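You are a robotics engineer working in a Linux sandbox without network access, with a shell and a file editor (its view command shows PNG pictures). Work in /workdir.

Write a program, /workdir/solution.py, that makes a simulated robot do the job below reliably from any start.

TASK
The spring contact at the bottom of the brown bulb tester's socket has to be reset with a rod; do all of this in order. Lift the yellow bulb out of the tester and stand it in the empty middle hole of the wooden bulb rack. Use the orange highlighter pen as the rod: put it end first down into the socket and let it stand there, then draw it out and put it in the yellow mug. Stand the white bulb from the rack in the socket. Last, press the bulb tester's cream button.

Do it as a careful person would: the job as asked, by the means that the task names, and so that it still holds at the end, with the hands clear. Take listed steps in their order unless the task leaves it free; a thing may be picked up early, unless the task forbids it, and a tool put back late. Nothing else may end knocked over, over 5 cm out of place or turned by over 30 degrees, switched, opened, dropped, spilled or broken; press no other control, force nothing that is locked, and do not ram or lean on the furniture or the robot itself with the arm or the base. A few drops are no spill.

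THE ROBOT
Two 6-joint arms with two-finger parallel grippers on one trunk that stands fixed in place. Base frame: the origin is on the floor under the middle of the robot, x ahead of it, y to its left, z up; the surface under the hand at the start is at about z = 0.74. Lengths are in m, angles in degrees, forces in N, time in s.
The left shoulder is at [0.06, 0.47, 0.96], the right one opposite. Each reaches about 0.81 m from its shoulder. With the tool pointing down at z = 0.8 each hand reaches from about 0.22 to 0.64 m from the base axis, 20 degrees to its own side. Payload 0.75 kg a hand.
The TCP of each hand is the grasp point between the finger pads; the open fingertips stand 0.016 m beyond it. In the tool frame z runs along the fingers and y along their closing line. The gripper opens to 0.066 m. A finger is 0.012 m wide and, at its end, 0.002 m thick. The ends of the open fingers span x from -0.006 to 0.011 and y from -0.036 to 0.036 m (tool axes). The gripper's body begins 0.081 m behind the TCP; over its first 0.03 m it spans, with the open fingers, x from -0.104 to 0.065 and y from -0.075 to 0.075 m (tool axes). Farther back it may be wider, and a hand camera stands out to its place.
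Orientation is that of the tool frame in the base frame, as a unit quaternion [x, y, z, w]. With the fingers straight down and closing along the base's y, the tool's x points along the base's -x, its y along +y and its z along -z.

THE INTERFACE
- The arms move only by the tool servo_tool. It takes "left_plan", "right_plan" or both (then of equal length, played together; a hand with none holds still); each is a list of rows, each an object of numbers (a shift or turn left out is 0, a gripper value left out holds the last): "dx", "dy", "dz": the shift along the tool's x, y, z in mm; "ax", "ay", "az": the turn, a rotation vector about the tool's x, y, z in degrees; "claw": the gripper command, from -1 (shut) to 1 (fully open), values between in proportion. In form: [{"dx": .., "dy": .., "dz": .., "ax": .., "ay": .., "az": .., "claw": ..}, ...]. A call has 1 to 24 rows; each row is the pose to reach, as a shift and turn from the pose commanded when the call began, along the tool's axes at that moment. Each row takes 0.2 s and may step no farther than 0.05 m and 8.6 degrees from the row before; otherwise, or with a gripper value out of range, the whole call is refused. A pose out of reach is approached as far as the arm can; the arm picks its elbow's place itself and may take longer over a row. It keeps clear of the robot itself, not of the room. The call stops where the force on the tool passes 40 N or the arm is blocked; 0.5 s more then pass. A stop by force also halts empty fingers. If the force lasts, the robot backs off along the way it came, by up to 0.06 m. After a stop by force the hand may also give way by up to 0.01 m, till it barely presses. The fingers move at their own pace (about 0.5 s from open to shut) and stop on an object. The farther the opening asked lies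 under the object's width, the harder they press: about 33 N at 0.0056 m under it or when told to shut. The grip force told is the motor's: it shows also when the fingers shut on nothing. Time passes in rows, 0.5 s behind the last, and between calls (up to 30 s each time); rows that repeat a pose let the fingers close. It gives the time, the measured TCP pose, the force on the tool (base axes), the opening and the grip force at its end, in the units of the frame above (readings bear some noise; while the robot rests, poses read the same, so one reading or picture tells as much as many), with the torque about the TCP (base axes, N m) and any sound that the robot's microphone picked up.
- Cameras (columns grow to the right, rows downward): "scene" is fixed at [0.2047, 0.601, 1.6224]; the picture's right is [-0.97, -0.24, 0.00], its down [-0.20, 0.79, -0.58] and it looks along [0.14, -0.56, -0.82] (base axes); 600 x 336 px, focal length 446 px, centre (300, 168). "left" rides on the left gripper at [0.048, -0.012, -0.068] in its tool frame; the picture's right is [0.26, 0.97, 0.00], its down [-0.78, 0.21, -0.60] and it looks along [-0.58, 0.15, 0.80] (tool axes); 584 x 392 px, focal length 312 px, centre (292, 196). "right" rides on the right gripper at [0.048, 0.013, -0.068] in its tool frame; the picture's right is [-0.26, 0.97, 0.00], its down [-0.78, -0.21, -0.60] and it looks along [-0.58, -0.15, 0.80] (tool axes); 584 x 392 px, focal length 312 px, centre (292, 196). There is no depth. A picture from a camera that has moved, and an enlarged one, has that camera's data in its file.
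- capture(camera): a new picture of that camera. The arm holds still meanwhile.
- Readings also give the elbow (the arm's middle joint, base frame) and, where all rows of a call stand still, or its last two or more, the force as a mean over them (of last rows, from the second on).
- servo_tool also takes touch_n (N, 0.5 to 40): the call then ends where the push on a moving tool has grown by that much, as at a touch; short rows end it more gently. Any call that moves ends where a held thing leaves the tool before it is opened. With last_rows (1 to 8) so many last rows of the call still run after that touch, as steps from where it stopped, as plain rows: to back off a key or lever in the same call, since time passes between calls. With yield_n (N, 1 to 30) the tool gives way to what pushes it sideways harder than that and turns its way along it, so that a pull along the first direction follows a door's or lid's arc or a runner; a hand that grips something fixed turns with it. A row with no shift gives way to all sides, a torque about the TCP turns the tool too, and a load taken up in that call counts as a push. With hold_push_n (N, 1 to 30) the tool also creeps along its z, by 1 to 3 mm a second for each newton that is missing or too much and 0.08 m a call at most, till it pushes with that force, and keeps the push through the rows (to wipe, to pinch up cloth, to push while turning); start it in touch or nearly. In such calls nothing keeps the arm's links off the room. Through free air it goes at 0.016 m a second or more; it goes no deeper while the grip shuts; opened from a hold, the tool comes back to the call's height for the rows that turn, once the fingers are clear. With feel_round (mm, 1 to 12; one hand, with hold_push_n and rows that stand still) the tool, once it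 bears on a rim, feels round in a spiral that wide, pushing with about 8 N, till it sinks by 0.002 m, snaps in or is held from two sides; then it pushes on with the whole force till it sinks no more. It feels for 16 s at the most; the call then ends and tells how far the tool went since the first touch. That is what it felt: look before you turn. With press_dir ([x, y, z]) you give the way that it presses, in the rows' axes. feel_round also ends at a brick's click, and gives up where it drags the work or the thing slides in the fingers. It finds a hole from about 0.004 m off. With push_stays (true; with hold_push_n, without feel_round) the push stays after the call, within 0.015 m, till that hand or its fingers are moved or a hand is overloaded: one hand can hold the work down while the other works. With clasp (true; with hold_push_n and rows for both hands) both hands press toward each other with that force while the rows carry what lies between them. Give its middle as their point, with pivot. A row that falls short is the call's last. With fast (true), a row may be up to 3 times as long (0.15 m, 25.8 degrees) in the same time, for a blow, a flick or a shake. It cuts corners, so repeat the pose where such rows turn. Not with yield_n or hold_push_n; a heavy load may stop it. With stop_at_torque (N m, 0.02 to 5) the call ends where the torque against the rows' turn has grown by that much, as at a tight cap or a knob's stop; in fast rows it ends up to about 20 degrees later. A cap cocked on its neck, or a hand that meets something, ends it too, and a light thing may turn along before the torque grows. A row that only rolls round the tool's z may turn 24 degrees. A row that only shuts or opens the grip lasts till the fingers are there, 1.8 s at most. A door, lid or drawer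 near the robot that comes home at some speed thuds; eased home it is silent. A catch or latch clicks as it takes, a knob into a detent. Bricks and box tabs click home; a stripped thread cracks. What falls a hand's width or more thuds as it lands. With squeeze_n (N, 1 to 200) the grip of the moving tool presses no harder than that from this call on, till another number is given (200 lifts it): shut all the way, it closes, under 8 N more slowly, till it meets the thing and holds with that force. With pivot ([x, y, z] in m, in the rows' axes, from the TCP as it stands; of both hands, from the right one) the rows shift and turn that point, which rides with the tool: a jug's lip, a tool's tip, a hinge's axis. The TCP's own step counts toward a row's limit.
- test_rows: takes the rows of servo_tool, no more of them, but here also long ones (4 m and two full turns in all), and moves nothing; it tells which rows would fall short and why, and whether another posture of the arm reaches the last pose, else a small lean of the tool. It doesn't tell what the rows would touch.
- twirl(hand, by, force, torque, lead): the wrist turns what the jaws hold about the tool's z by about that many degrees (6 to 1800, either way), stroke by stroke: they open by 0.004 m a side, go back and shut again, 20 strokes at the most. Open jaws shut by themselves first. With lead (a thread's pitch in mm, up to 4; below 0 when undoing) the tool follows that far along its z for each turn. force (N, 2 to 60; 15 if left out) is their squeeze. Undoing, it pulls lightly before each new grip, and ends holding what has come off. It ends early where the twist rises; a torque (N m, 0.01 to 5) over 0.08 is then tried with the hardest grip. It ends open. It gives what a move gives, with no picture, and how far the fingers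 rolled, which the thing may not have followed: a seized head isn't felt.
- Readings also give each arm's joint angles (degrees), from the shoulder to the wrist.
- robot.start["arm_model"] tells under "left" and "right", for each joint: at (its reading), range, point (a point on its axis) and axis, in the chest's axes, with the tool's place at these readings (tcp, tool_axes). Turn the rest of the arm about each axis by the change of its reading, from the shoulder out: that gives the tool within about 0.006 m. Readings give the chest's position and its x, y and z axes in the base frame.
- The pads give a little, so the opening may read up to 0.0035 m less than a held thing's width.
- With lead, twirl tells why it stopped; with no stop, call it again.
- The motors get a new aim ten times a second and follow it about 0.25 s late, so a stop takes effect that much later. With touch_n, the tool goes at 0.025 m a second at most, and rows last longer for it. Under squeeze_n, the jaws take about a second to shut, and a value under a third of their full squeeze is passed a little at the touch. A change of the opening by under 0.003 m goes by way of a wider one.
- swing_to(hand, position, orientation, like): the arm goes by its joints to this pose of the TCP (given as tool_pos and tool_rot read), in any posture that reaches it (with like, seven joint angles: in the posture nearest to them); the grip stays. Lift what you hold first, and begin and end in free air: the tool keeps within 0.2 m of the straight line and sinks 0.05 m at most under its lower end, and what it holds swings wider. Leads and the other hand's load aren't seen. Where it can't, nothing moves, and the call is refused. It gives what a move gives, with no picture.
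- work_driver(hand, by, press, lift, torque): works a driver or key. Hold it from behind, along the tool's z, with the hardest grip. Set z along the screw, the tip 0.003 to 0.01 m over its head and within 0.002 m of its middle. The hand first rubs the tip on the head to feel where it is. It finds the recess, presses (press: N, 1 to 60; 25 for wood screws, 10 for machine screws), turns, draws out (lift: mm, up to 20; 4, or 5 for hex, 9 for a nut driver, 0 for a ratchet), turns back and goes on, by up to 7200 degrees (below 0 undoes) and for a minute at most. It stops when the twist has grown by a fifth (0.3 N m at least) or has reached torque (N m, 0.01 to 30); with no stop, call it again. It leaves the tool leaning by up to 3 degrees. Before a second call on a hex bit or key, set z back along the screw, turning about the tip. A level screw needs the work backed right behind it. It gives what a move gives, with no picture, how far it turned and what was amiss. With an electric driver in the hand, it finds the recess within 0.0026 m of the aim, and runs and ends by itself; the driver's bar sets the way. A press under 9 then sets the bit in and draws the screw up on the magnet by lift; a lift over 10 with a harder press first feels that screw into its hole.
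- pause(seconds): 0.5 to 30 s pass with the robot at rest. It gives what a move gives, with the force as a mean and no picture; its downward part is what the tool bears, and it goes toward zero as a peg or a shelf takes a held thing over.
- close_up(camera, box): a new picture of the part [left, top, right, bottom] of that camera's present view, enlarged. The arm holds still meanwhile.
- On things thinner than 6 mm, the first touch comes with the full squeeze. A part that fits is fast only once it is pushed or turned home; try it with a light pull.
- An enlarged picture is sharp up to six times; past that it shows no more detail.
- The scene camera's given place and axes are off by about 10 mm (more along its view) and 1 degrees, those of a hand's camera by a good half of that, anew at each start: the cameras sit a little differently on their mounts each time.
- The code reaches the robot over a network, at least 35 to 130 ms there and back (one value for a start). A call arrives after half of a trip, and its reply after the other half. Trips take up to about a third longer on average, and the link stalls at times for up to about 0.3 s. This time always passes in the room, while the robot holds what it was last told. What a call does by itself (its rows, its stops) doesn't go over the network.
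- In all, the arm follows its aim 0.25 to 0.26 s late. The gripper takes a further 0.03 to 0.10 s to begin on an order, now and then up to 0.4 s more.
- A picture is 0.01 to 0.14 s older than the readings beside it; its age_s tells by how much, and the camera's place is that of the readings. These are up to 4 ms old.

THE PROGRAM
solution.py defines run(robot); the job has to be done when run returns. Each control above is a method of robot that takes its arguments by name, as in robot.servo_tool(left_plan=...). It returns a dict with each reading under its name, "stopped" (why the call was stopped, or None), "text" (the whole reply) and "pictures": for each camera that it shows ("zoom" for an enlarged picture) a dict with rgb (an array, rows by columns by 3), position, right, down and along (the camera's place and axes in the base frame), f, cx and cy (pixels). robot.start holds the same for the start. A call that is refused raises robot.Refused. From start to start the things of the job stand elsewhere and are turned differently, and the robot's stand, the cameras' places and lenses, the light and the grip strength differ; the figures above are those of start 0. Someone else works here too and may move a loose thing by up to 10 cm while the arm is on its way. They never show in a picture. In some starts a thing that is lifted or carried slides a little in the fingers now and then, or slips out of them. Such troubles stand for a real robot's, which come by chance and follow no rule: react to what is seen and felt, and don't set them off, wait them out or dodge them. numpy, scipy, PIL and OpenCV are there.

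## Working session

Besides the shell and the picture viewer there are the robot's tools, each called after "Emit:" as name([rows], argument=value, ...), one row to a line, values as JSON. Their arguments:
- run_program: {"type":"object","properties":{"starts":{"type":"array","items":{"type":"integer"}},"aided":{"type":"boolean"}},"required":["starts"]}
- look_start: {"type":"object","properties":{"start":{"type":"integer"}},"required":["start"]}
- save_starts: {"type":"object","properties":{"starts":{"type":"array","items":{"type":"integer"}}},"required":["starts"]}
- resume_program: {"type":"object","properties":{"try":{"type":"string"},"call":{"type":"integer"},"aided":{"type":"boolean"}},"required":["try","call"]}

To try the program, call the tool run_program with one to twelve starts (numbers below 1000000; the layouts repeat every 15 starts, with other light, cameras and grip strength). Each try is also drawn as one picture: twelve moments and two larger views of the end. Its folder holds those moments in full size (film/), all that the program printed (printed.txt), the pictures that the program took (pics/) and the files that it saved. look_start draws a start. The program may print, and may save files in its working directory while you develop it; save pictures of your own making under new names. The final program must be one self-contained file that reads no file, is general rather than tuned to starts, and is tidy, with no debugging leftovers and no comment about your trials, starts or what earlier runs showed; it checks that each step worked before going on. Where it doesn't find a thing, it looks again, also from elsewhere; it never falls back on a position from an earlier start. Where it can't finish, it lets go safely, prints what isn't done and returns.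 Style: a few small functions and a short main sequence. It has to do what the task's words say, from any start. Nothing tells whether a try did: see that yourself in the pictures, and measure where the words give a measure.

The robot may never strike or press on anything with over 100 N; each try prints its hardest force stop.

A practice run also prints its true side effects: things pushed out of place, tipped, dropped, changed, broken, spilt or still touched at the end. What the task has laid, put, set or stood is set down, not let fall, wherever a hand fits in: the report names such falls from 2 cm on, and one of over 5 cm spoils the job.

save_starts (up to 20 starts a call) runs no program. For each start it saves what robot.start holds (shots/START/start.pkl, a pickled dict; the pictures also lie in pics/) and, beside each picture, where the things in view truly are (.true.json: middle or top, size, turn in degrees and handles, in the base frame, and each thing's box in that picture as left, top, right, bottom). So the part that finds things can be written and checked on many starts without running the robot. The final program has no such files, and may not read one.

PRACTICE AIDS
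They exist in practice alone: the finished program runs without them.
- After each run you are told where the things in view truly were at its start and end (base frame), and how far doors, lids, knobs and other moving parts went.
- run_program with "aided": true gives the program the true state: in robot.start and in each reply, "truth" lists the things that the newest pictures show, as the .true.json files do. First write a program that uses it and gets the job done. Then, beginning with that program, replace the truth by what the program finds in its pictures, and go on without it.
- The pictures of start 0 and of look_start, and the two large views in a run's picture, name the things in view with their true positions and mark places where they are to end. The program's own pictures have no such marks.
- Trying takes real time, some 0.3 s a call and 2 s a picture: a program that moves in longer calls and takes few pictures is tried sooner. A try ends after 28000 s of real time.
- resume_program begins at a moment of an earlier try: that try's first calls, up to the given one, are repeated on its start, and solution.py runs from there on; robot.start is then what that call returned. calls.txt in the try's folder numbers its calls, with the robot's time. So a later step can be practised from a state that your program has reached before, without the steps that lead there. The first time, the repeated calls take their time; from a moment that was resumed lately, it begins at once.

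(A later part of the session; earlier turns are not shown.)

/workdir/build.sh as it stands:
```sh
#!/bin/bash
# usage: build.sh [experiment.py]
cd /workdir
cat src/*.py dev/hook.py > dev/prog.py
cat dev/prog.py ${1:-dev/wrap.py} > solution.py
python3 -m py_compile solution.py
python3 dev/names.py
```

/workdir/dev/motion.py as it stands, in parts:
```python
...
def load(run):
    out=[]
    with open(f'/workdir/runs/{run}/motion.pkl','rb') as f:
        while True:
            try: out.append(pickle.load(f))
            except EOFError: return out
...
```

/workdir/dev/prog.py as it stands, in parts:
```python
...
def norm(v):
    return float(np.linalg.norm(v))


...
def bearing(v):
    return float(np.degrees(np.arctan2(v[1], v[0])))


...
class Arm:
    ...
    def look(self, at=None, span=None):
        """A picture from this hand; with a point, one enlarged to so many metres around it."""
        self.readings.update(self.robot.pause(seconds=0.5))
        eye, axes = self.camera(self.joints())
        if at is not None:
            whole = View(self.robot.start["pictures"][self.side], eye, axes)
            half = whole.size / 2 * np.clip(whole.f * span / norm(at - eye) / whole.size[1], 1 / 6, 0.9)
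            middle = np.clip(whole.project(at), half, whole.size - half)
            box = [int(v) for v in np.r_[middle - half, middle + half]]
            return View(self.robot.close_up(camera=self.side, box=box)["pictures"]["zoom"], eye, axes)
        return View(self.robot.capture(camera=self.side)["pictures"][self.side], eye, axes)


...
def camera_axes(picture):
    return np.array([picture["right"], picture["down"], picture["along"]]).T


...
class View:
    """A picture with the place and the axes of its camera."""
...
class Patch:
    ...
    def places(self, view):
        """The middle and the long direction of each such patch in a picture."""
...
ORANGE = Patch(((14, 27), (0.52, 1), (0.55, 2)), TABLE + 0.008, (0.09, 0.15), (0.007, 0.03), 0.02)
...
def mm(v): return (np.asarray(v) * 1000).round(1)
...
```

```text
truly, at the end (base frame, m): yellow light bulb middle [0.5, -0.048, 0.804], turned -114.0 degrees; bulb rack middle cup top [0.5, -0.048, 0.75], turned -89.0 degrees; highlighter middle [0.237, 0.265, 0.808], turned -137.0 degrees; bulb tester socket top [0.68, 0.15, 0.795], turned -90.0 degrees; mug middle [0.23, 0.282, 0.787], turned 108.0 degrees; white light bulb middle [0.68, 0.149, 0.849], turned -48.0 degrees; bulb tester test button middle [0.62, 0.11, 0.793], slid to -0.0 (shut 0.0, open 0.003); blue light bulb middle [0.501, -0.123, 0.804], turned -89.0 degrees; bulb rack middle [0.5, -0.048, 0.753], turned -89.0 degrees; teal nine volt battery middle [0.485, 0.145, 0.752], turned -90.0 degrees; video tape middle [0.505, -0.395, 0.777], turned -93.0 degrees; AA battery middle [0.52, 0.145, 0.751], turned -90.0 degrees; video tape middle [0.505, -0.395, 0.752], turned -88.0 degrees; D battery middle [0.485, 0.225, 0.759], turned -90.0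 degrees; AA battery middle [0.542, 0.145, 0.751], turned -90.0 degrees; battery tray middle [0.51, 0.215, 0.75], turned -90.0 degrees
truly, parts that move: bulb tester test button slides from 0 (shut) to 3 (open) mm: -0 at the start, -0 to 3 on the way, -0 at the end; tape rewinder lid turns from 0 (shut) to 100 (open) degrees: -0 at the start, -0 to -0 on the way, -0 at the end; battery tester test button slides from 0 (shut) to 3 (open) mm: -0 at the start, -0 to -0 on the way, -0 at the end; battery tester plus contact slides from 0 (shut) to 1 (open) mm: -0 at the start, -0 to -0 on the way, -0 at the end; battery tester sliding contact slides from 0 (shut) to 20 (open) mm: 0 at the start, 0 to 0 on the way, 0 at the end; battery charger start button slides from 0 (shut) to 3 (open) mm: -0 at the start, -0 to -0 on the way, -0 at the end; battery charger lid turns from 0 (shut) to 100 (open) degrees: -0 at the start, -0 to -0 on the way, -0 at the end; computer tower disc tray slides from 0 (shut) to 140 (open) mm: 0 at the start, 0 to 0 on the way, 0 at the end

start 184: the program ran to its end; ended at 699 s after 357 calls; force stops 0; side effects: none; picture: runs/043_start184/film.png
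truly, at the start (base frame, m): yellow light bulb middle [0.68, 0.15, 0.849], turned -90.0 degrees; bulb rack middle cup top [0.5, -0.05, 0.75], turned -90.0 degrees; highlighter middle [0.32, 0.016, 0.748], turned -4.0 degrees; bulb tester socket top [0.68, 0.15, 0.795], turned -90.0 degrees; mug middle [0.354, 0.229, 0.787], turned -158.0 degrees; white light bulb middle [0.5, 0.025, 0.804], turned -90.0 degrees; bulb tester test button middle [0.62, 0.11, 0.793], slid to -0.0 (shut 0.0, open 0.003); blue light bulb middle [0.5, -0.125, 0.804], turned -90.0 degrees; bulb rack middle [0.5, -0.05, 0.753], turned -90.0 degrees; D battery middle [0.485, 0.225, 0.759], turned -90.0 degrees; battery tester test button middle [0.487, 0.372, 0.771], slid to -0.0 (shut 0.0, open 0.003); rechargeable AA battery middle [0.475, 0.295, 0.751], turned -90.0 degrees; rechargeable AA battery middle [0.498, 0.295, 0.751], turned -90.0 degrees; battery tester plus contact middle [0.543, 0.367, 0.78], slid to -0.0 (shut 0.0, open 0.001); rechargeable AA battery middle [0.521, 0.295, 0.751], turned -90.0 degrees; C battery middle [0.535, 0.225, 0.756], turned -90.0 degrees
truly, at the end (base frame, m): yellow light bulb middle [0.501, -0.049, 0.804], turned -114.0 degrees; bulb rack middle cup top [0.501, -0.049, 0.75], turned -90.0 degrees; highlighter middle [0.371, 0.235, 0.808], turned -160.0 degrees; bulb tester socket top [0.68, 0.15, 0.795], turned -90.0 degrees; mug middle [0.354, 0.229, 0.787], turned -158.0 degrees; white light bulb middle [0.68, 0.149, 0.849], turned -23.0 degrees; bulb tester test button middle [0.62, 0.11, 0.793], slid to -0.0 (shut 0.0, open 0.003); blue light bulb middle [0.501, -0.124, 0.804], turned -90.0 degrees; bulb rack middle [0.501, -0.049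, 0.753], turned -90.0 degrees; teal nine volt battery middle [0.485, 0.145, 0.752], turned -90.0 degrees; video tape middle [0.505, -0.395, 0.777], turned -93.0 degrees; smoke alarm battery door middle [0.301, -0.55, 0.777], turned to -0.0 degrees (shut 0.0, open 100.0); AA battery middle [0.52, 0.145, 0.751], turned -90.0 degrees; D battery middle [0.485, 0.225, 0.759], turned -90.0 degrees; video tape middle [0.505, -0.395, 0.752], turned -88.0 degrees; AA battery middle [0.542, 0.145, 0.751], turned -90.0 degrees
truly, parts that move: bulb tester test button slides from 0 (shut) to 3 (open) mm: -0 at the start, -0 to 3 on the way, -0 at the end; battery tester test button slides from 0 (shut) to 3 (open) mm: -0 at the start, -0 to -0 on the way, -0 at the end; battery tester plus contact slides from 0 (shut) to 1 (open) mm: -0 at the start, -0 to -0 on the way, -0 at the end; battery tester sliding contact slides from 0 (shut) to 20 (open) mm: 0 at the start, 0 to 0 on the way, 0 at the end; tape rewinder lid turns from 0 (shut) to 100 (open) degrees: -0 at the start, -0 to -0 on the way, -0 at the end; battery charger start button slides from 0 (shut) to 3 (open) mm: -0 at the start, -0 to -0 on the way, -0 at the end; smoke alarm battery door turns from 0 (shut) to 100 (open) degrees: -0 at the start, -0 to -0 on the way, -0 at the end; battery charger lid turns from 0 (shut) to 100 (open) degrees: -0 at the start, -0 to -0 on the way, -0 at the end

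start 185: the program ran to its end; ended at 689 s after 367 calls; force stops 0; side effects: none; picture: runs/043_start185/film.png
truly, at the start (base frame, m): yellow light bulb middle [0.68, 0.2, 0.849], turned -90.0 degrees; bulb rack middle cup top [0.5, 0.0, 0.75], turned -90.0 degrees; highlighter middle [0.306, 0.024, 0.748], turned -142.0 degrees; bulb tester socket top [0.68, 0.2, 0.795], turned -90.0 degrees; mug middle [0.312, 0.22, 0.787], turned 95.0 degrees; white light bulb middle [0.5, 0.075, 0.804], turned -90.0 degrees; bulb tester test button middle [0.62, 0.16, 0.793], slid to -0.0 (shut 0.0, open 0.003); blue light bulb middle [0.5, -0.075, 0.804], turned -90.0 degrees; D battery middle [0.485, 0.275, 0.759], turned -90.0 degrees; teal nine volt battery middle [0.485, 0.195, 0.752], turned -90.0 degrees; AA battery middle [0.52, 0.195, 0.751], turned -90.0 degrees; rechargeable AA battery middle [0.475, 0.345, 0.751], turned -90.0 degrees; battery tray middle [0.51, 0.265, 0.75], turned -90.0 degrees; C battery middle [0.535, 0.275, 0.756], turned -90.0 degrees; rechargeable AA battery middle [0.498, 0.345, 0.751], turned -90.0 degrees; AA battery middle [0.542, 0.195, 0.751], turned -90.0 degrees
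truly, at the end (base frame, m): yellow light bulb middle [0.5, 0.001, 0.804], turned -113.0 degrees; bulb rack middle cup top [0.5, 0.001, 0.75], turned -90.0 degrees; highlighter middle [0.314, 0.203, 0.808], turned -124.0 degrees; bulb tester socket top [0.68, 0.2, 0.795], turned -90.0 degrees; mug middle [0.312, 0.22, 0.787], turned 95.0 degrees; white light bulb middle [0.68, 0.2, 0.849], turned -41.0 degrees; bulb tester test button middle [0.62, 0.16, 0.793], slid to -0.0 (shut 0.0, open 0.003); blue light bulb middle [0.501, -0.074, 0.804], turned -90.0 degrees; smoke alarm battery door middle [0.301, -0.5, 0.777], turned to -0.0 degrees (shut 0.0, open 100.0); bulb rack middle [0.5, 0.001, 0.753], turned -90.0 degrees; smoke alarm middle [0.3, -0.5, 0.756], turned -90.0 degrees; video tape middle [0.505, -0.345, 0.777], turned -93.0 degrees; teal nine volt battery middle [0.485, 0.195, 0.752], turned -90.0 degrees; video tape middle [0.505, -0.345, 0.752], turned -88.0 degrees; label roll middle [0.49, -0.485, 0.754], turned -90.0 degrees; AA battery middle [0.52, 0.195, 0.751], turned -90.0 degrees
truly, parts that move: bulb tester test button slides from 0 (shut) to 3 (open) mm: -0 at the start, -0 to 3 on the way, -0 at the end; battery tester test button slides from 0 (shut) to 3 (open) mm: -0 at the start, -0 to -0 on the way, -0 at the end; battery tester sliding contact slides from 0 (shut) to 20 (open) mm: 0 at the start, 0 to 0 on the way, 0 at the end; battery tester plus contact slides from 0 (shut) to 1 (open) mm: -0 at the start, -0 to -0 on the way, -0 at the end; tape rewinder lid turns from 0 (shut) to 100 (open) degrees: -0 at the start, -0 to -0 on the way, -0 at the end; smoke alarm battery door turns from 0 (shut) to 100 (open) degrees: -0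 at the start, -0 to -0 on the way, -0 at the end; bulk tape eraser erase button slides from 0 (shut) to 3 (open) mm: -0 at the start, -0 to -0 on the way, -0 at the end; battery charger start button slides from 0 (shut) to 3 (open) mm: -0 at the start, -0 to -0 on the way, -0 at the end

start 186: the program ran to its end; ended at 818 s after 429 calls; force stops 0; side effects: none; picture: runs/043_start186/film.png
truly, at the start (base frame, m): yellow light bulb middle [0.68, 0.2, 0.849], turned -90.0 degrees; bulb rack middle cup top [0.5, 0.0, 0.75], turned -90.0 degrees; highlighter middle [0.324, 0.099, 0.748], turned -31.0 degrees; bulb tester socket top [0.68, 0.2, 0.795], turned -90.0 degrees; mug middle [0.268, 0.239, 0.787], turned -129.0 degrees; white light bulb middle [0.5, 0.075, 0.804], turned -90.0 degrees; bulb tester test button middle [0.62, 0.16, 0.793], slid to -0.0 (shut 0.0, open 0.003); blue light bulb middle [0.5, -0.075, 0.804], turned -90.0 degrees; bulb rack middle [0.5, 0.0, 0.753], turned -90.0 degrees; D battery middle [0.485, 0.275, 0.759], turned -90.0 degrees; teal nine volt battery middle [0.485, 0.195, 0.752], turned -90.0 degrees; rechargeable AA battery middle [0.475, 0.345, 0.751], turned -90.0 degrees; battery tester test button middle [0.487, 0.422, 0.771], slid to -0.0 (shut 0.0, open 0.003); rechargeable AA battery middle [0.498, 0.345, 0.751], turned -90.0 degrees; tape rewinder lid middle [0.654, -0.04, 0.811], turned to -0.0 degrees (shut 0.0, open 100.0)
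truly, at the end (base frame, m): yellow light bulb middle [0.499, 0.0, 0.804], turned -121.0 degrees; bulb rack middle cup top [0.499, 0.0, 0.75], turned -89.0 degrees; highlighter middle [0.279, 0.253, 0.808], turned 55.0 degrees; bulb tester socket top [0.68, 0.2, 0.795], turned -90.0 degrees; mug middle [0.268, 0.239, 0.787], turned -129.0 degrees; white light bulb middle [0.68, 0.199, 0.849], turned -36.0 degrees; bulb tester test button middle [0.62, 0.16, 0.793], slid to -0.0 (shut 0.0, open 0.003); blue light bulb middle [0.5, -0.075, 0.804], turned -89.0 degrees; smoke alarm battery door middle [0.301, -0.5, 0.777], turned to -0.0 degrees (shut 0.0, open 100.0); bulb rack middle [0.499, 0.0, 0.753], turned -89.0 degrees; smoke alarm middle [0.3, -0.5, 0.756], turned -90.0 degrees; video tape middle [0.505, -0.345, 0.777], turned -93.0 degrees; teal nine volt battery middle [0.485, 0.195, 0.752], turned -90.0 degrees; video tape middle [0.505, -0.345, 0.752], turned -88.0 degrees; label roll middle [0.49, -0.485, 0.754], turned -90.0 degrees; AA battery middle [0.52, 0.195, 0.751], turned -90.0 degrees
truly, parts that move: bulb tester test button slides from 0 (shut) to 3 (open) mm: -0 at the start, -0 to 3 on the way, -0 at the end; battery tester test button slides from 0 (shut) to 3 (open) mm: -0 at the start, -0 to -0 on the way, -0 at the end; tape rewinder lid turns from 0 (shut) to 100 (open) degrees: -0 at the start, -0 to -0 on the way, -0 at the end; battery tester plus contact slides from 0 (shut) to 1 (open) mm: -0 at the start, -0 to -0 on the way, -0 at the end; smoke alarm battery door turns from 0 (shut) to 100 (open) degrees: -0 at the start, -0 to -0 on the way, -0 at the end; battery charger start button slides from 0 (shut) to 3 (open) mm: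 -0 at the start, -0 to -0 on the way, -0 at the end; bulk tape eraser erase button slides from 0 (shut) to 3 (open) mm: -0 at the start, -0 to -0 on the way, -0 at the end; battery tester sliding contact slides from 0 (shut) to 20 (open) mm: 0 at the start, 0 to 0 on the way, 0 at the end

start 188: the program ran to its end; ended at 674 s after 361 calls; force stops 0; side effects: none; picture: runs/043_start188/film.png
truly, at the start (base frame, m): yellow light bulb middle [0.68, 0.15, 0.849], turned -90.0 degrees; bulb rack middle cup top [0.5, -0.05, 0.75], turned -90.0 degrees; highlighter middle [0.227, 0.054, 0.748], turned -72.0 degrees; bulb tester socket top [0.68, 0.15, 0.795], turned -90.0 degrees; mug middle [0.336, 0.215, 0.787], turned 40.0 degrees; white light bulb middle [0.5, 0.025, 0.804], turned -90.0 degrees; bulb tester test button middle [0.62, 0.11, 0.793], slid to -0.0 (shut 0.0, open 0.003); blue light bulb middle [0.5, -0.125, 0.804], turned -90.0 degrees; bulb rack middle [0.5, -0.05, 0.753], turned -90.0 degrees; teal nine volt battery middle [0.485, 0.145, 0.752], turned -90.0 degrees; AA battery middle [0.52, 0.145, 0.751], turned -90.0 degrees; tape rewinder lid middle [0.654, -0.09, 0.811], turned to -0.0 degrees (shut 0.0, open 100.0); AA battery middle [0.542, 0.145, 0.751], turned -90.0 degrees; D battery middle [0.485, 0.225, 0.759], turned -90.0 degrees; rechargeable AA battery middle [0.475, 0.295, 0.751], turned -90.0 degrees; tape rewinder middle [0.655, -0.09, 0.774], turned -90.0 degrees
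truly, at the end (base frame, m): yellow light bulb middle [0.501, -0.052, 0.804], turned -112.0 degrees; bulb rack middle cup top [0.501, -0.052, 0.75], turned -90.0 degrees; highlighter middle [0.323, 0.201, 0.808], turned 48.0 degrees; bulb tester socket top [0.68, 0.15, 0.795], turned -90.0 degrees; mug middle [0.336, 0.215, 0.787], turned 40.0 degrees; white light bulb middle [0.68, 0.149, 0.849], turned -47.0 degrees; bulb tester test button middle [0.62, 0.11, 0.793], slid to -0.0 (shut 0.0, open 0.003); blue light bulb middle [0.502, -0.127, 0.804], turned -90.0 degrees; bulb rack middle [0.501, -0.052, 0.753], turned -90.0 degrees; teal nine volt battery middle [0.485, 0.145, 0.752], turned -90.0 degrees; video tape middle [0.505, -0.395, 0.777], turned -93.0 degrees; AA battery middle [0.52, 0.145, 0.751], turned -90.0 degrees; video tape middle [0.505, -0.395, 0.752], turned -88.0 degrees; D battery middle [0.485, 0.225, 0.759], turned -90.0 degrees; AA battery middle [0.542, 0.145, 0.751], turned -90.0 degrees; bulk tape eraser erase button middle [0.572, -0.435, 0.778], slid to -0.0 (shut 0.0, open 0.003)
truly, parts that move: bulb tester test button slides from 0 (shut) to 3 (open) mm: -0 at the start, -0 to 3 on the way, -0 at the end; tape rewinder lid turns from 0 (shut) to 100 (open) degrees: -0 at the start, -0 to -0 on the way, -0 at the end; battery tester test button slides from 0 (shut) to 3 (open) mm: -0 at the start, -0 to -0 on the way, -0 at the end; battery tester plus contact slides from 0 (shut) to 1 (open) mm: -0 at the start, -0 to -0 on the way, -0 at the end; battery tester sliding contact slides from 0 (shut) to 20 (open) mm: 0 at the start, 0 to 0 on the way, 0 at the end; computer tower disc tray slides from 0 (shut) to 140 (open)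 mm: 0 at the start, 0 to 0 on the way, 0 at the end; battery charger start button slides from 0 (shut) to 3 (open) mm: -0 at the start, -0 to -0 on the way, -0 at the end; battery charger lid turns from 0 (shut) to 100 (open) degrees: -0 at the start, -0 to -0 on the way, -0 at the end

start 189: the program ran to its end; ended at 880 s after 446 calls; force stops 0; side effects: none; picture: runs/043_start189/film.png
truly, at the start (base frame, m): yellow light bulb middle [0.68, 0.15, 0.849], turned -90.0 degrees; bulb rack middle cup top [0.5, -0.05, 0.75], turned -90.0 degrees; highlighter middle [0.284, 0.067, 0.748], turned -180.0 degrees; bulb tester socket top [0.68, 0.15, 0.795], turned -90.0 degrees; mug middle [0.331, 0.19, 0.787], turned 92.0 degrees; white light bulb middle [0.5, 0.025, 0.804], turned -90.0 degrees; bulb tester test button middle [0.62, 0.11, 0.793], slid to -0.0 (shut 0.0, open 0.003); blue light bulb middle [0.5, -0.125, 0.804], turned -90.0 degrees; bulb rack middle [0.5, -0.05, 0.753], turned -90.0 degrees; teal nine volt battery middle [0.485, 0.145, 0.752], turned -90.0 degrees; D battery middle [0.485, 0.225, 0.759], turned -90.0 degrees; tape rewinder lid middle [0.654, -0.09, 0.811], turned to -0.0 degrees (shut 0.0, open 100.0); rechargeable AA battery middle [0.475, 0.295, 0.751], turned -90.0 degrees; battery tester test button middle [0.487, 0.372, 0.771], slid to -0.0 (shut 0.0, open 0.003); AA battery middle [0.52, 0.145, 0.751], turned -90.0 degrees; rechargeable AA battery middle [0.498, 0.295, 0.751], turned -90.0 degrees
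truly, at the end (base frame, m): yellow light bulb middle [0.501, -0.05, 0.804], turned -115.0 degrees; bulb rack middle cup top [0.501, -0.05, 0.75], turned -89.0 degrees; highlighter middle [0.332, 0.171, 0.808], turned 30.0 degrees; bulb tester socket top [0.68, 0.15, 0.795], turned -90.0 degrees; mug middle [0.331, 0.19, 0.787], turned 92.0 degrees; white light bulb middle [0.681, 0.149, 0.849], turned -42.0 degrees; bulb tester test button middle [0.62, 0.11, 0.793], slid to -0.0 (shut 0.0, open 0.003); blue light bulb middle [0.501, -0.125, 0.804], turned -89.0 degrees; bulb rack middle [0.501, -0.05, 0.753], turned -89.0 degrees; teal nine volt battery middle [0.485, 0.145, 0.752], turned -90.0 degrees; video tape middle [0.505, -0.395, 0.777], turned -93.0 degrees; AA battery middle [0.52, 0.145, 0.751], turned -90.0 degrees; video tape middle [0.505, -0.395, 0.752], turned -88.0 degrees; D battery middle [0.485, 0.225, 0.759], turned -90.0 degrees; AA battery middle [0.542, 0.145, 0.751], turned -90.0 degrees; bulk tape eraser erase button middle [0.572, -0.435, 0.778], slid to -0.0 (shut 0.0, open 0.003)
truly, parts that move: bulb tester test button slides from 0 (shut) to 3 (open) mm: -0 at the start, -0 to 3 on the way, -0 at the end; tape rewinder lid turns from 0 (shut) to 100 (open) degrees: -0 at the start, -0 to -0 on the way, -0 at the end; battery tester test button slides from 0 (shut) to 3 (open) mm: -0 at the start, -0 to -0 on the way, -0 at the end; battery tester plus contact slides from 0 (shut) to 1 (open) mm: -0 at the start, -0 to -0 on the way, -0 at the end; battery tester sliding contact slides from 0 (shut) to 20 (open) mm: 0 at the start, 0 to 0 on the way, 0 at the end; computer tower disc tray slides from 0 (shut) to 140 (open) mm: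 0 at the start, 0 to 0 on the way, 0 at the end; battery charger start button slides from 0 (shut) to 3 (open) mm: -0 at the start, -0 to -0 on the way, -0 at the end; smoke alarm battery door turns from 0 (shut) to 100 (open) degrees: -0 at the start, -0 to -0 on the way, -0 at the end

start 190: the program ran to its end; ended at 712 s after 373 calls; force stops 0; side effects: none; picture: runs/043_start190/film.png
truly, at the start (base frame, m): yellow light bulb middle [0.68, 0.15, 0.849], turned -90.0 degrees; bulb rack middle cup top [0.5, -0.05, 0.75], turned -90.0 degrees; highlighter middle [0.37, -0.09, 0.748], turned 167.0 degrees; bulb tester socket top [0.68, 0.15, 0.795], turned -90.0 degrees; mug middle [0.282, 0.224, 0.787], turned -169.0 degrees; white light bulb middle [0.5, 0.025, 0.804], turned -90.0 degrees; bulb tester test button middle [0.62, 0.11, 0.793], slid to -0.0 (shut 0.0, open 0.003); blue light bulb middle [0.5, -0.125, 0.804], turned -90.0 degrees; bulb rack middle [0.5, -0.05, 0.753], turned -90.0 degrees; tape rewinder lid middle [0.654, -0.09, 0.811], turned to -0.0 degrees (shut 0.0, open 100.0); teal nine volt battery middle [0.485, 0.145, 0.752], turned -90.0 degrees; D battery middle [0.485, 0.225, 0.759], turned -90.0 degrees; tape rewinder middle [0.655, -0.09, 0.774], turned -90.0 degrees; AA battery middle [0.52, 0.145, 0.751], turned -90.0 degrees; video tape middle [0.505, -0.395, 0.777], turned -93.0 degrees; AA battery middle [0.542, 0.145, 0.751], turned -90.0 degrees
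truly, at the end (base frame, m): yellow light bulb middle [0.5, -0.051, 0.804], turned -115.0 degrees; bulb rack middle cup top [0.5, -0.051, 0.75], turned -90.0 degrees; highlighter middle [0.298, 0.229, 0.808], turned -35.0 degrees; bulb tester socket top [0.68, 0.15, 0.795], turned -90.0 degrees; mug middle [0.282, 0.224, 0.787], turned -169.0 degrees; white light bulb middle [0.68, 0.149, 0.849], turned -36.0 degrees; bulb tester test button middle [0.62, 0.11, 0.793], slid to -0.0 (shut 0.0, open 0.003); blue light bulb middle [0.501, -0.126, 0.804], turned -90.0 degrees; teal nine volt battery middle [0.485, 0.145, 0.752], turned -90.0 degrees; bulb rack middle [0.5, -0.051, 0.753], turned -90.0 degrees; smoke alarm battery door middle [0.301, -0.55, 0.777], turned to -0.0 degrees (shut 0.0, open 100.0); video tape middle [0.505, -0.395, 0.777], turned -93.0 degrees; AA battery middle [0.52, 0.145, 0.751], turned -90.0 degrees; smoke alarm middle [0.3, -0.55, 0.756], turned -90.0 degrees; video tape middle [0.505, -0.395, 0.752], turned -88.0 degrees; D battery middle [0.485, 0.225, 0.759], turned -90.0 degrees
truly, parts that move: bulb tester test button slides from 0 (shut) to 3 (open) mm: -0 at the start, -0 to 3 on the way, -0 at the end; tape rewinder lid turns from 0 (shut) to 100 (open) degrees: -0 at the start, -0 to -0 on the way, -0 at the end; battery tester test button slides from 0 (shut) to 3 (open) mm: -0 at the start, -0 to -0 on the way, -0 at the end; battery tester plus contact slides from 0 (shut) to 1 (open) mm: -0 at the start, -0 to -0 on the way, -0 at the end; battery tester sliding contact slides from 0 (shut) to 20 (open) mm: 0 at the start, 0 to 0 on the way, 0 at the end; computer tower disc tray slides from 0 (shut) to 140 (open)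 mm: 0 at the start, 0 to 0 on the way, 0 at the end; battery charger start button slides from 0 (shut) to 3 (open) mm: -0 at the start, -0 to -0 on the way, -0 at the end; smoke alarm battery door turns from 0 (shut) to 100 (open) degrees: -0 at the start, -0 to -0 on the way, -0 at the end

start 193: the program ran to its end; ended at 716 s after 370 calls; force stops 0; side effects: none; picture: runs/043_start193/film.png
truly, at the start (base frame, m): yellow light bulb middle [0.68, 0.15, 0.849], turned -90.0 degrees; bulb rack middle cup top [0.5, -0.05, 0.75], turned -90.0 degrees; highlighter middle [0.387, 0.032, 0.748], turned 106.0 degrees; bulb tester socket top [0.68, 0.15, 0.795], turned -90.0 degrees; mug middle [0.257, 0.198, 0.787], turned 149.0 degrees; white light bulb middle [0.5, 0.025, 0.804], turned -90.0 degrees; bulb tester test button middle [0.62, 0.11, 0.793], slid to -0.0 (shut 0.0, open 0.003); blue light bulb middle [0.5, -0.125, 0.804], turned -90.0 degrees; bulb rack middle [0.5, -0.05, 0.753], turned -90.0 degrees; D battery middle [0.485, 0.225, 0.759], turned -90.0 degrees; teal nine volt battery middle [0.485, 0.145, 0.752], turned -90.0 degrees; rechargeable AA battery middle [0.475, 0.295, 0.751], turned -90.0 degrees; AA battery middle [0.52, 0.145, 0.751], turned -90.0 degrees; battery tray middle [0.51, 0.215, 0.75], turned -90.0 degrees; C battery middle [0.535, 0.225, 0.756], turned -90.0 degrees; rechargeable AA battery middle [0.498, 0.295, 0.751], turned -90.0 degrees
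truly, at the end (base frame, m): yellow light bulb middle [0.5, -0.05, 0.804], turned -110.0 degrees; bulb rack middle cup top [0.5, -0.05, 0.75], turned -90.0 degrees; highlighter middle [0.271, 0.189, 0.808], turned -135.0 degrees; bulb tester socket top [0.68, 0.15, 0.795], turned -90.0 degrees; mug middle [0.257, 0.198, 0.787], turned 149.0 degrees; white light bulb middle [0.681, 0.149, 0.849], turned -54.0 degrees; bulb tester test button middle [0.62, 0.11, 0.793], slid to -0.0 (shut 0.0, open 0.003); blue light bulb middle [0.501, -0.125, 0.804], turned -90.0 degrees; bulb rack middle [0.5, -0.05, 0.753], turned -90.0 degrees; teal nine volt battery middle [0.485, 0.145, 0.752], turned -90.0 degrees; smoke alarm battery door middle [0.301, -0.55, 0.777], turned to -0.0 degrees (shut 0.0, open 100.0); video tape middle [0.505, -0.395, 0.777], turned -93.0 degrees; AA battery middle [0.52, 0.145, 0.751], turned -90.0 degrees; smoke alarm middle [0.3, -0.55, 0.756], turned -90.0 degrees; video tape middle [0.505, -0.395, 0.752], turned -88.0 degrees; D battery middle [0.485, 0.225, 0.759], turned -90.0 degrees
truly, parts that move: bulb tester test button slides from 0 (shut) to 3 (open) mm: -0 at the start, -0 to 3 on the way, -0 at the end; battery tester test button slides from 0 (shut) to 3 (open) mm: -0 at the start, -0 to -0 on the way, -0 at the end; battery tester plus contact slides from 0 (shut) to 1 (open) mm: -0 at the start, -0 to -0 on the way, -0 at the end; battery tester sliding contact slides from 0 (shut) to 20 (open) mm: 0 at the start, 0 to 0 on the way, 0 at the end; tape rewinder lid turns from 0 (shut) to 100 (open) degrees: -0 at the start, -0 to -0 on the way, -0 at the end; battery charger start button slides from 0 (shut) to 3 (open)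 mm: -0 at the start, -0 to -0 on the way, -0 at the end; smoke alarm battery door turns from 0 (shut) to 100 (open) degrees: -0 at the start, -0 to -0 on the way, -0 at the end; battery charger lid turns from 0 (shut) to 100 (open) degrees: -0 at the start, -0 to -0 on the way, -0 at the end

start 194: the program ran to its end; ended at 761 s after 411 calls; force stops 0; side effects: none; picture: runs/043_start194/film.png
truly, at the start (base frame, m): yellow light bulb middle [0.68, 0.15, 0.849], turned -90.0 degrees; bulb rack middle cup top [0.5, -0.05, 0.75], turned -90.0 degrees; highlighter middle [0.314, -0.023, 0.748], turned 135.0 degrees; bulb tester socket top [0.68, 0.15, 0.795], turned -90.0 degrees; mug middle [0.271, 0.176, 0.787], turned -86.0 degrees; white light bulb middle [0.5, 0.025, 0.804], turned -90.0 degrees; bulb tester test button middle [0.62, 0.11, 0.793], slid to -0.0 (shut 0.0, open 0.003); blue light bulb middle [0.5, -0.125, 0.804], turned -90.0 degrees; bulb rack middle [0.5, -0.05, 0.753], turned -90.0 degrees; tape rewinder lid middle [0.654, -0.09, 0.811], turned to -0.0 degrees (shut 0.0, open 100.0); D battery middle [0.485, 0.225, 0.759], turned -90.0 degrees; teal nine volt battery middle [0.485, 0.145, 0.752], turned -90.0 degrees; tape rewinder middle [0.655, -0.09, 0.774], turned -90.0 degrees; rechargeable AA battery middle [0.475, 0.295, 0.751], turned -90.0 degrees; video tape middle [0.505, -0.395, 0.777], turned -93.0 degrees; AA battery middle [0.52, 0.145, 0.751], turned -90.0 degrees
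truly, at the end (base frame, m): yellow light bulb middle [0.499, -0.05, 0.804], turned -110.0 degrees; bulb rack middle cup top [0.499, -0.05, 0.75], turned -89.0 degrees; highlighter middle [0.27, 0.194, 0.808], turned -143.0 degrees; bulb tester socket top [0.68, 0.15, 0.795], turned -90.0 degrees; mug middle [0.271, 0.176, 0.787], turned -86.0 degrees; white light bulb middle [0.68, 0.149, 0.849], turned -54.0 degrees; bulb tester test button middle [0.62, 0.11, 0.793], slid to -0.0 (shut 0.0, open 0.003); blue light bulb middle [0.5, -0.126, 0.804], turned -89.0 degrees; bulb rack middle [0.499, -0.05, 0.753], turned -89.0 degrees; teal nine volt battery middle [0.485, 0.145, 0.752], turned -90.0 degrees; video tape middle [0.505, -0.395, 0.777], turned -93.0 degrees; smoke alarm battery door middle [0.301, -0.55, 0.777], turned to -0.0 degrees (shut 0.0, open 100.0); AA battery middle [0.52, 0.145, 0.751], turned -90.0 degrees; video tape middle [0.505, -0.395, 0.752], turned -88.0 degrees; D battery middle [0.485, 0.225, 0.759], turned -90.0 degrees; smoke alarm middle [0.3, -0.55, 0.756], turned -90.0 degrees
truly, parts that move: bulb tester test button slides from 0 (shut) to 3 (open) mm: -0 at the start, -0 to 3 on the way, -0 at the end; tape rewinder lid turns from 0 (shut) to 100 (open) degrees: -0 at the start, -0 to -0 on the way, -0 at the end; battery tester test button slides from 0 (shut) to 3 (open) mm: -0 at the start, -0 to -0 on the way, -0 at the end; battery tester plus contact slides from 0 (shut) to 1 (open) mm: -0 at the start, -0 to -0 on the way, -0 at the end; battery tester sliding contact slides from 0 (shut) to 20 (open) mm: 0 at the start, 0 to 0 on the way, 0 at the end; battery charger start button slides from 0 (shut) to 3 (open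) mm: -0 at the start, -0 to -0 on the way, -0 at the end; smoke alarm battery door turns from 0 (shut) to 100 (open) degrees: -0 at the start, -0 to -0 on the way, -0 at the end; battery charger lid turns from 0 (shut) to 100 (open) degrees: -0 at the start, -0 to -0 on the way, -0 at the end
```

```bash
cd /workdir; cat > dev/t65.py <<'E'
import sys,glob,json,numpy as np,cv2,itertools
for d in sorted(glob.glob('/workdir/runs/'+sys.argv[1]+'*')):
    s=int(d[-3:]); dy=.05*(s%15 in(5,6)); seq=[]
    T={'s':[.68,.15+dy,.863],'c':[.5,-.05+dy,.81],'w':[.5,.025+dy,.81]}
    for f in sorted(glob.glob(d+'/pics/*.json'))[20:]:
        j=json.load(open(f)); n=int(f.split('/')[-1][:3])
        if 'zoom' in f:
            ray=np.array(j['along'])+np.array(j['right'])*(292-j['cx'])/j['f']+np.array(j['down'])*(196-j['cy'])/j['f']; ray/=np.linalg.norm(ray)
            e,k=min((np.linalg.norm(np.cross(ray,np.subtract(p,j['position']))),k) for k,p in T.items())
            k='f' if j['position'][2]>1.09 else k if e<.06 else 'm'
        else: k='L' if 'left' in f else 'R'
        seq.append((k,n))
    print(s,' '.join(f'{k}{len(g)}@{g[0][1]}' if k in'LR' else f'{k}{len(g)}' for k,g in ((k,list(g)) for k,g in itertools.groupby(seq,lambda x:x[0]))))
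    i=[k for k,_ in seq].index('m')
    while seq[i][0]!='L': i-=1
    while seq[i][0]=='L': i-=1
    im=cv2.imread(f'{d}/pics/{seq[i][1]:03d}_zoom.png')[::-1,::-1][:,150:434].copy(); cv2.putText(im,str(s),(5,20),0,.7,(0,255,0),2); globals().setdefault('ims',[]).append(im)
cv2.imwrite('/workdir/view/a.png',np.vstack([np.hstack(ims[:6]),np.hstack(ims[6:])]))
E
python3 dev/t65.py 043; cat runs/043_*/printed.txt | wc -c
```

```text
180 R1@69 f5 R1@84 f2 L2@97 s2 c8 R2@169 f1 R5@181 f1 L2@223 R4@236 f1 L2@254 s10 L2@327 s2 m4 R1@378 L2@384 w2 s8 L2@448
181 R1@70 f6 L2@93 s2 c8 R2@167 f1 R5@180 f1 L2@223 s8 L2@289 s2 m4 R1@339 L2@347 w2 s8 L2@415
182 R1@69 f6 R1@86 f3 L2@102 s2 c8 R1@172 f1 L2@183 s8 L2@245 s2 m4 R1@292 L2@299 w2 s8 L2@366
183 R1@70 f5 R1@85 f2 L2@99 s2 c8 R2@171 f1 L2@184 s8 L2@246 s2 m4 R1@296 L2@302 w2 s8 L2@364
184 R1@71 f6 R1@89 f3 L2@104 s2 c8 R2@182 f1 L2@195 s10 L2@267 s2 m4 R1@314 L2@322 w2 s8 L2@390
185 R1@70 f6 R1@88 f2 L2@101 s2 c8 R2@172 f1 L2@185 R1@198 f1 L2@207 s10 L2@280 s2 m4 R1@331 L2@337 w2 s8 L2@399
186 R1@70 f7 R1@90 f2 L2@103 s2 c8 R1@171 f1 L2@180 R2@206 f1 L2@218 R2@239 f1 L2@251 R2@271 f1 L2@283 s8 L2@345 s2 m4 R1@398 L2@404 w2 s8 L2@464
188 R1@70 f6 R1@88 f1 L2@99 s2 c8 R2@176 f1 L2@189 s10 L2@263 s2 m4 R1@319 L2@326 w2 s8 L2@393
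189 R1@71 f6 R1@89 f1 L2@100 s2 c8 R2@171 f1 L2@184 R2@211 f1 L1@224 R2@235 f1 R4@248 f1 L2@287 s10 L2@362 s2 m4 R1@417 L2@423 w2 s8 L2@484
190 R1@70 f6 R1@87 f2 L2@101 s2 c8 R4@173 f1 L2@193 R1@208 f1 L2@218 s8 L2@280 s2 m4 R1@327 L2@335 w2 s8 L2@406
193 R1@70 f6 R1@88 f1 L2@99 s2 c8 R1@171 f1 L2@180 R3@208 f1 L2@223 s8 L2@285 s2 m4 R1@330 L2@338 w2 s8 L2@403
194 R1@69 f6 R1@86 f2 L2@100 s2 c8 R2@170 f1 R6@183 f1 L2@228 R2@249 f1 L2@261 s8 L2@325 s2 m4 R1@373 L2@381 w2 s8 L2@444
0
```

View /workdir/view/a.png

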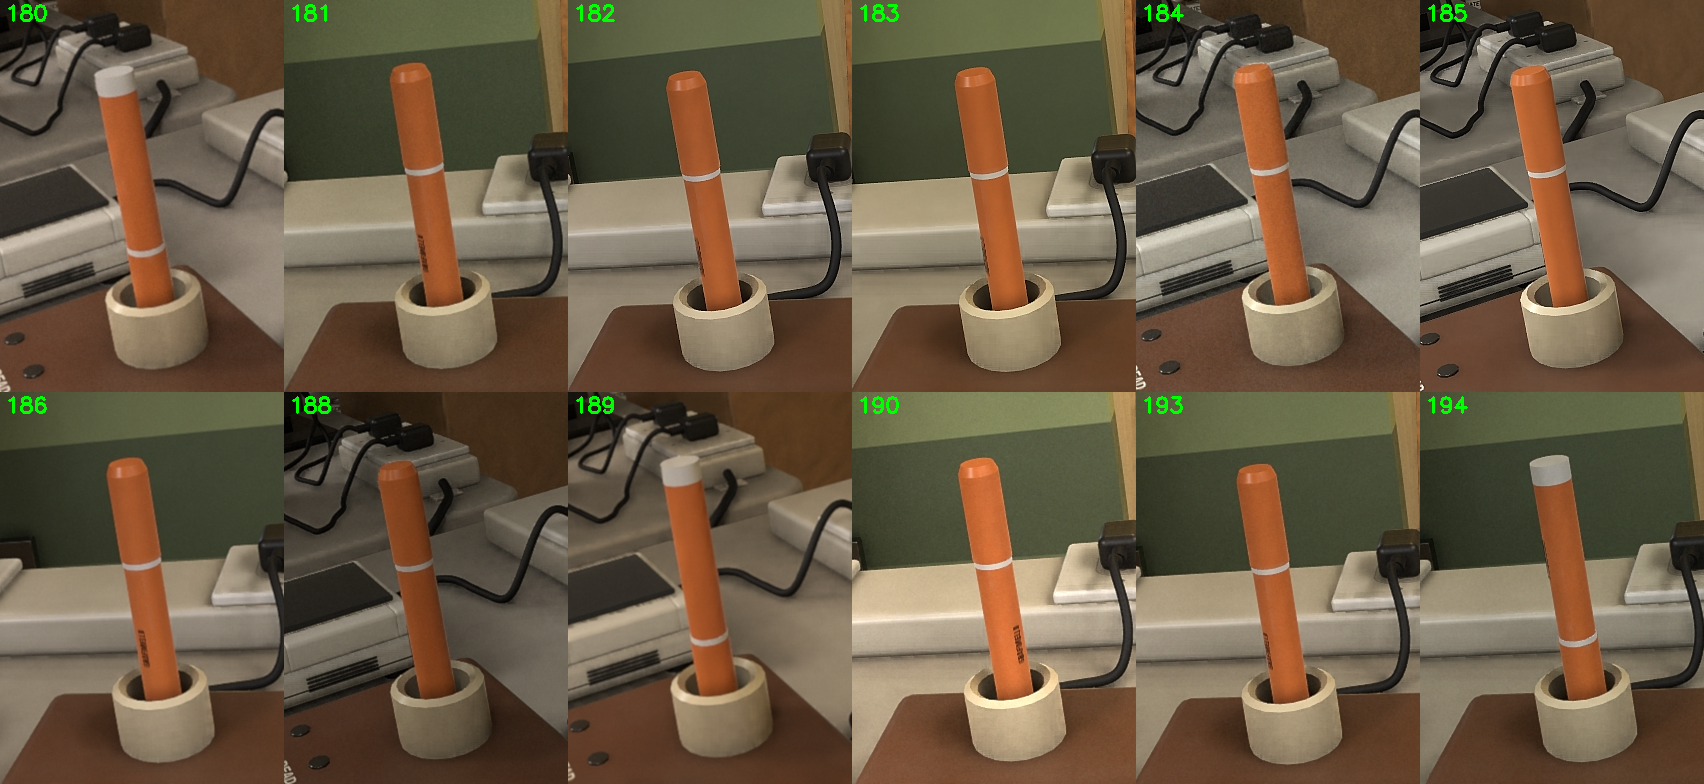

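```bash
cd /workdir; cat > dev/t66.py <<'E'
import glob,cv2,numpy as np,json
from prog import *
rows=[]
for s,n in [(180,223),(185,185),(186,180),(186,218),(186,251),(189,224),(190,193),(194,228)]:
    fs=sorted(glob.glob(f'/workdir/runs/043_start{s}/pics/*.png')); i=[int(f.split('/')[-1][:3]) for f in fs].index(n)
    nxt=[f for f in fs[i:] if 'zoom' in f][0]; out=[]
    for f in (fs[i-2],fs[fs.index(nxt)-1]):
        j=json.load(open(f[:-3]+'json')); j['rgb']=cv2.imread(f)[...,::-1].copy()
        out+= [(mm(m[:2]).round().tolist(),round(bearing(a))%180) for m,a in ORANGE.places(View(j,np.array(j['position']),camera_axes(j)))]
    C=[l.split() for l in open(f'/workdir/runs/043_start{s}/calls.txt')]; P=[k for k,c in enumerate(C) if c[3] in('capture','close_up')]
    a=P[i-3+('left' in fs[i+1])]; b=P[P.index(a)+1]
    print(s,n,out,'call',C[a][0],[round(float(C[k+1][1])-float(C[k][1]),1) for k in range(a,b)])
    ims=[cv2.resize(cv2.imread(f),None,fx=.37,fy=.37,interpolation=cv2.INTER_AREA) for f in (fs[i-1],fs[i],fs[i+1],nxt)]
    cv2.putText(ims[0],f'{s}@{n}',(5,20),0,.6,(0,160,0),2); rows.append(np.hstack(ims))
cv2.imwrite('/workdir/view/a.png',np.hstack([np.vstack(rows[:4]),np.vstack(rows[4:])]))
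E
cd dev; python3 t66.py
```

```text
180 223 [([375.0, 1.0], 58)] call 192 [0.9, 3.0, 2.6, 4.3, 1.4, 1.4, 3.7, 1.1, 0.0]
185 185 [([303.0, -18.0], 40), ([327.0, 53.0], 39)] call 156 [0.9, 3.1, 2.6, 4.4, 1.0, 1.4, 3.8, 1.1, 0.1]
186 180 [([317.0, 103.0], 149), ([238.0, 47.0], 90)] call 152 [2.8, 1.0, 1.4, 1.0, 3.3, 2.7, 3.5, 4.0, 5.3, 2.8, 1.9, 0.8, 3.0, 3.0, 3.5, 1.0, 1.4, 3.8, 1.1, 0.1]
186 218 [([238.0, 47.0], 90), ([239.0, 48.0], 90)] call 186 [2.8, 1.4, 1.0, 1.4, 1.0, 3.5, 1.9, 1.6, 3.0, 2.6, 3.6, 1.0, 1.4, 3.9, 1.1, 0.1]
186 251 [([239.0, 48.0], 90), ([239.0, 47.0], 90)] call 216 [2.9, 1.0, 1.4, 1.0, 2.9, 1.8, 1.9, 3.0, 2.7, 3.6, 1.0, 1.4, 3.8, 1.1, 0.1]
189 224 [([245.0, -41.0], 86), ([215.0, -106.0], 90)] call 187 [1.0, 3.0, 2.5, 5.4, 1.3, 1.5, 1.4, 3.9, 1.1, 0.1]
190 193 [([381.0, -94.0], 171), ([375.0, -38.0], 166)] call 164 [0.9, 3.0, 2.6, 5.4, 4.4, 1.0, 1.3, 3.8, 1.1, 0.0]
194 228 [([313.0, -10.0], 58), ([316.0, -6.0], 62)] call 196 [2.7, 1.3, 1.0, 1.3, 1.0, 2.6, 1.8, 1.0, 2.9, 2.6, 4.9, 1.0, 1.5, 3.8, 1.1, 0.0]
```

View /workdir/view/a.png

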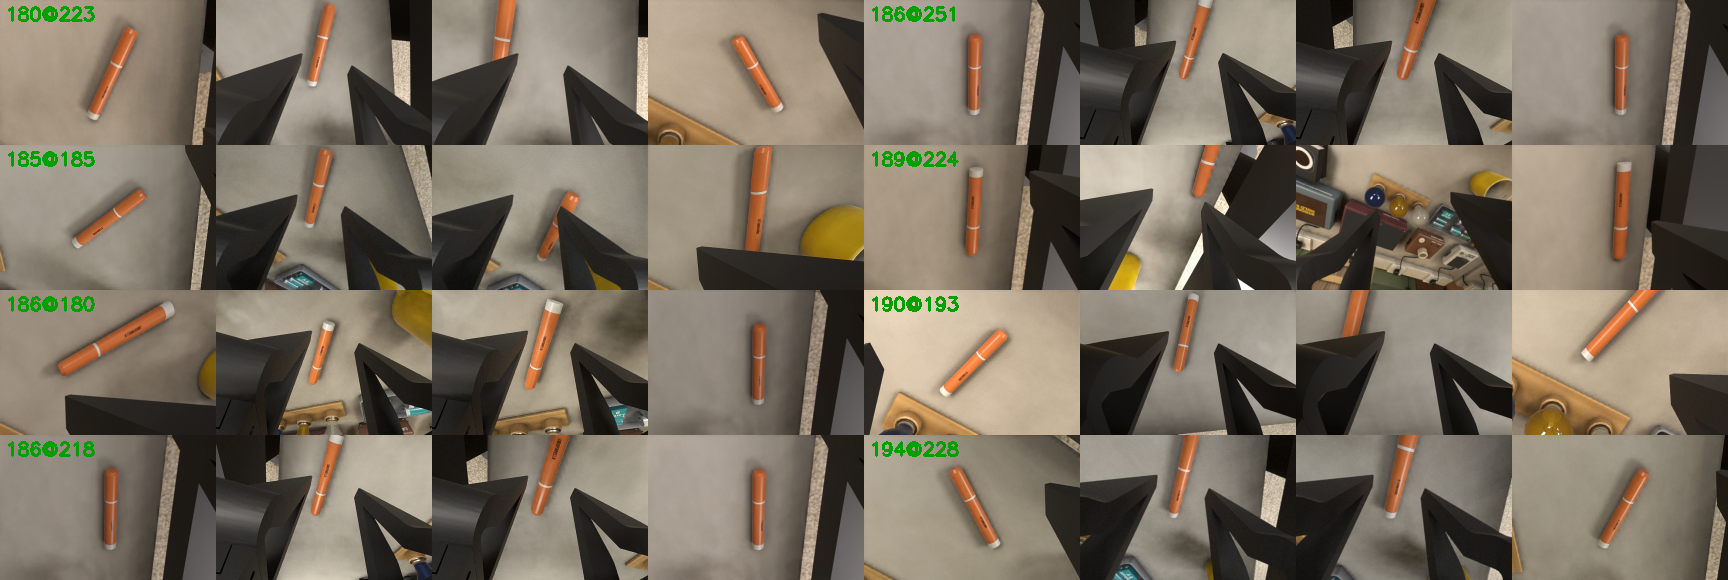

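Emit:
run_program(starts=[7])

```text
start 7: the simulator could not run this start; take another
```

```bash
cd /workdir; md5sum solution.py runs/043_start180/solution.py
```

```text
e8ec28d32bca3fa988779ebb068cfd1d  solution.py
e8ec28d32bca3fa988779ebb068cfd1d  runs/043_start180/solution.py
```

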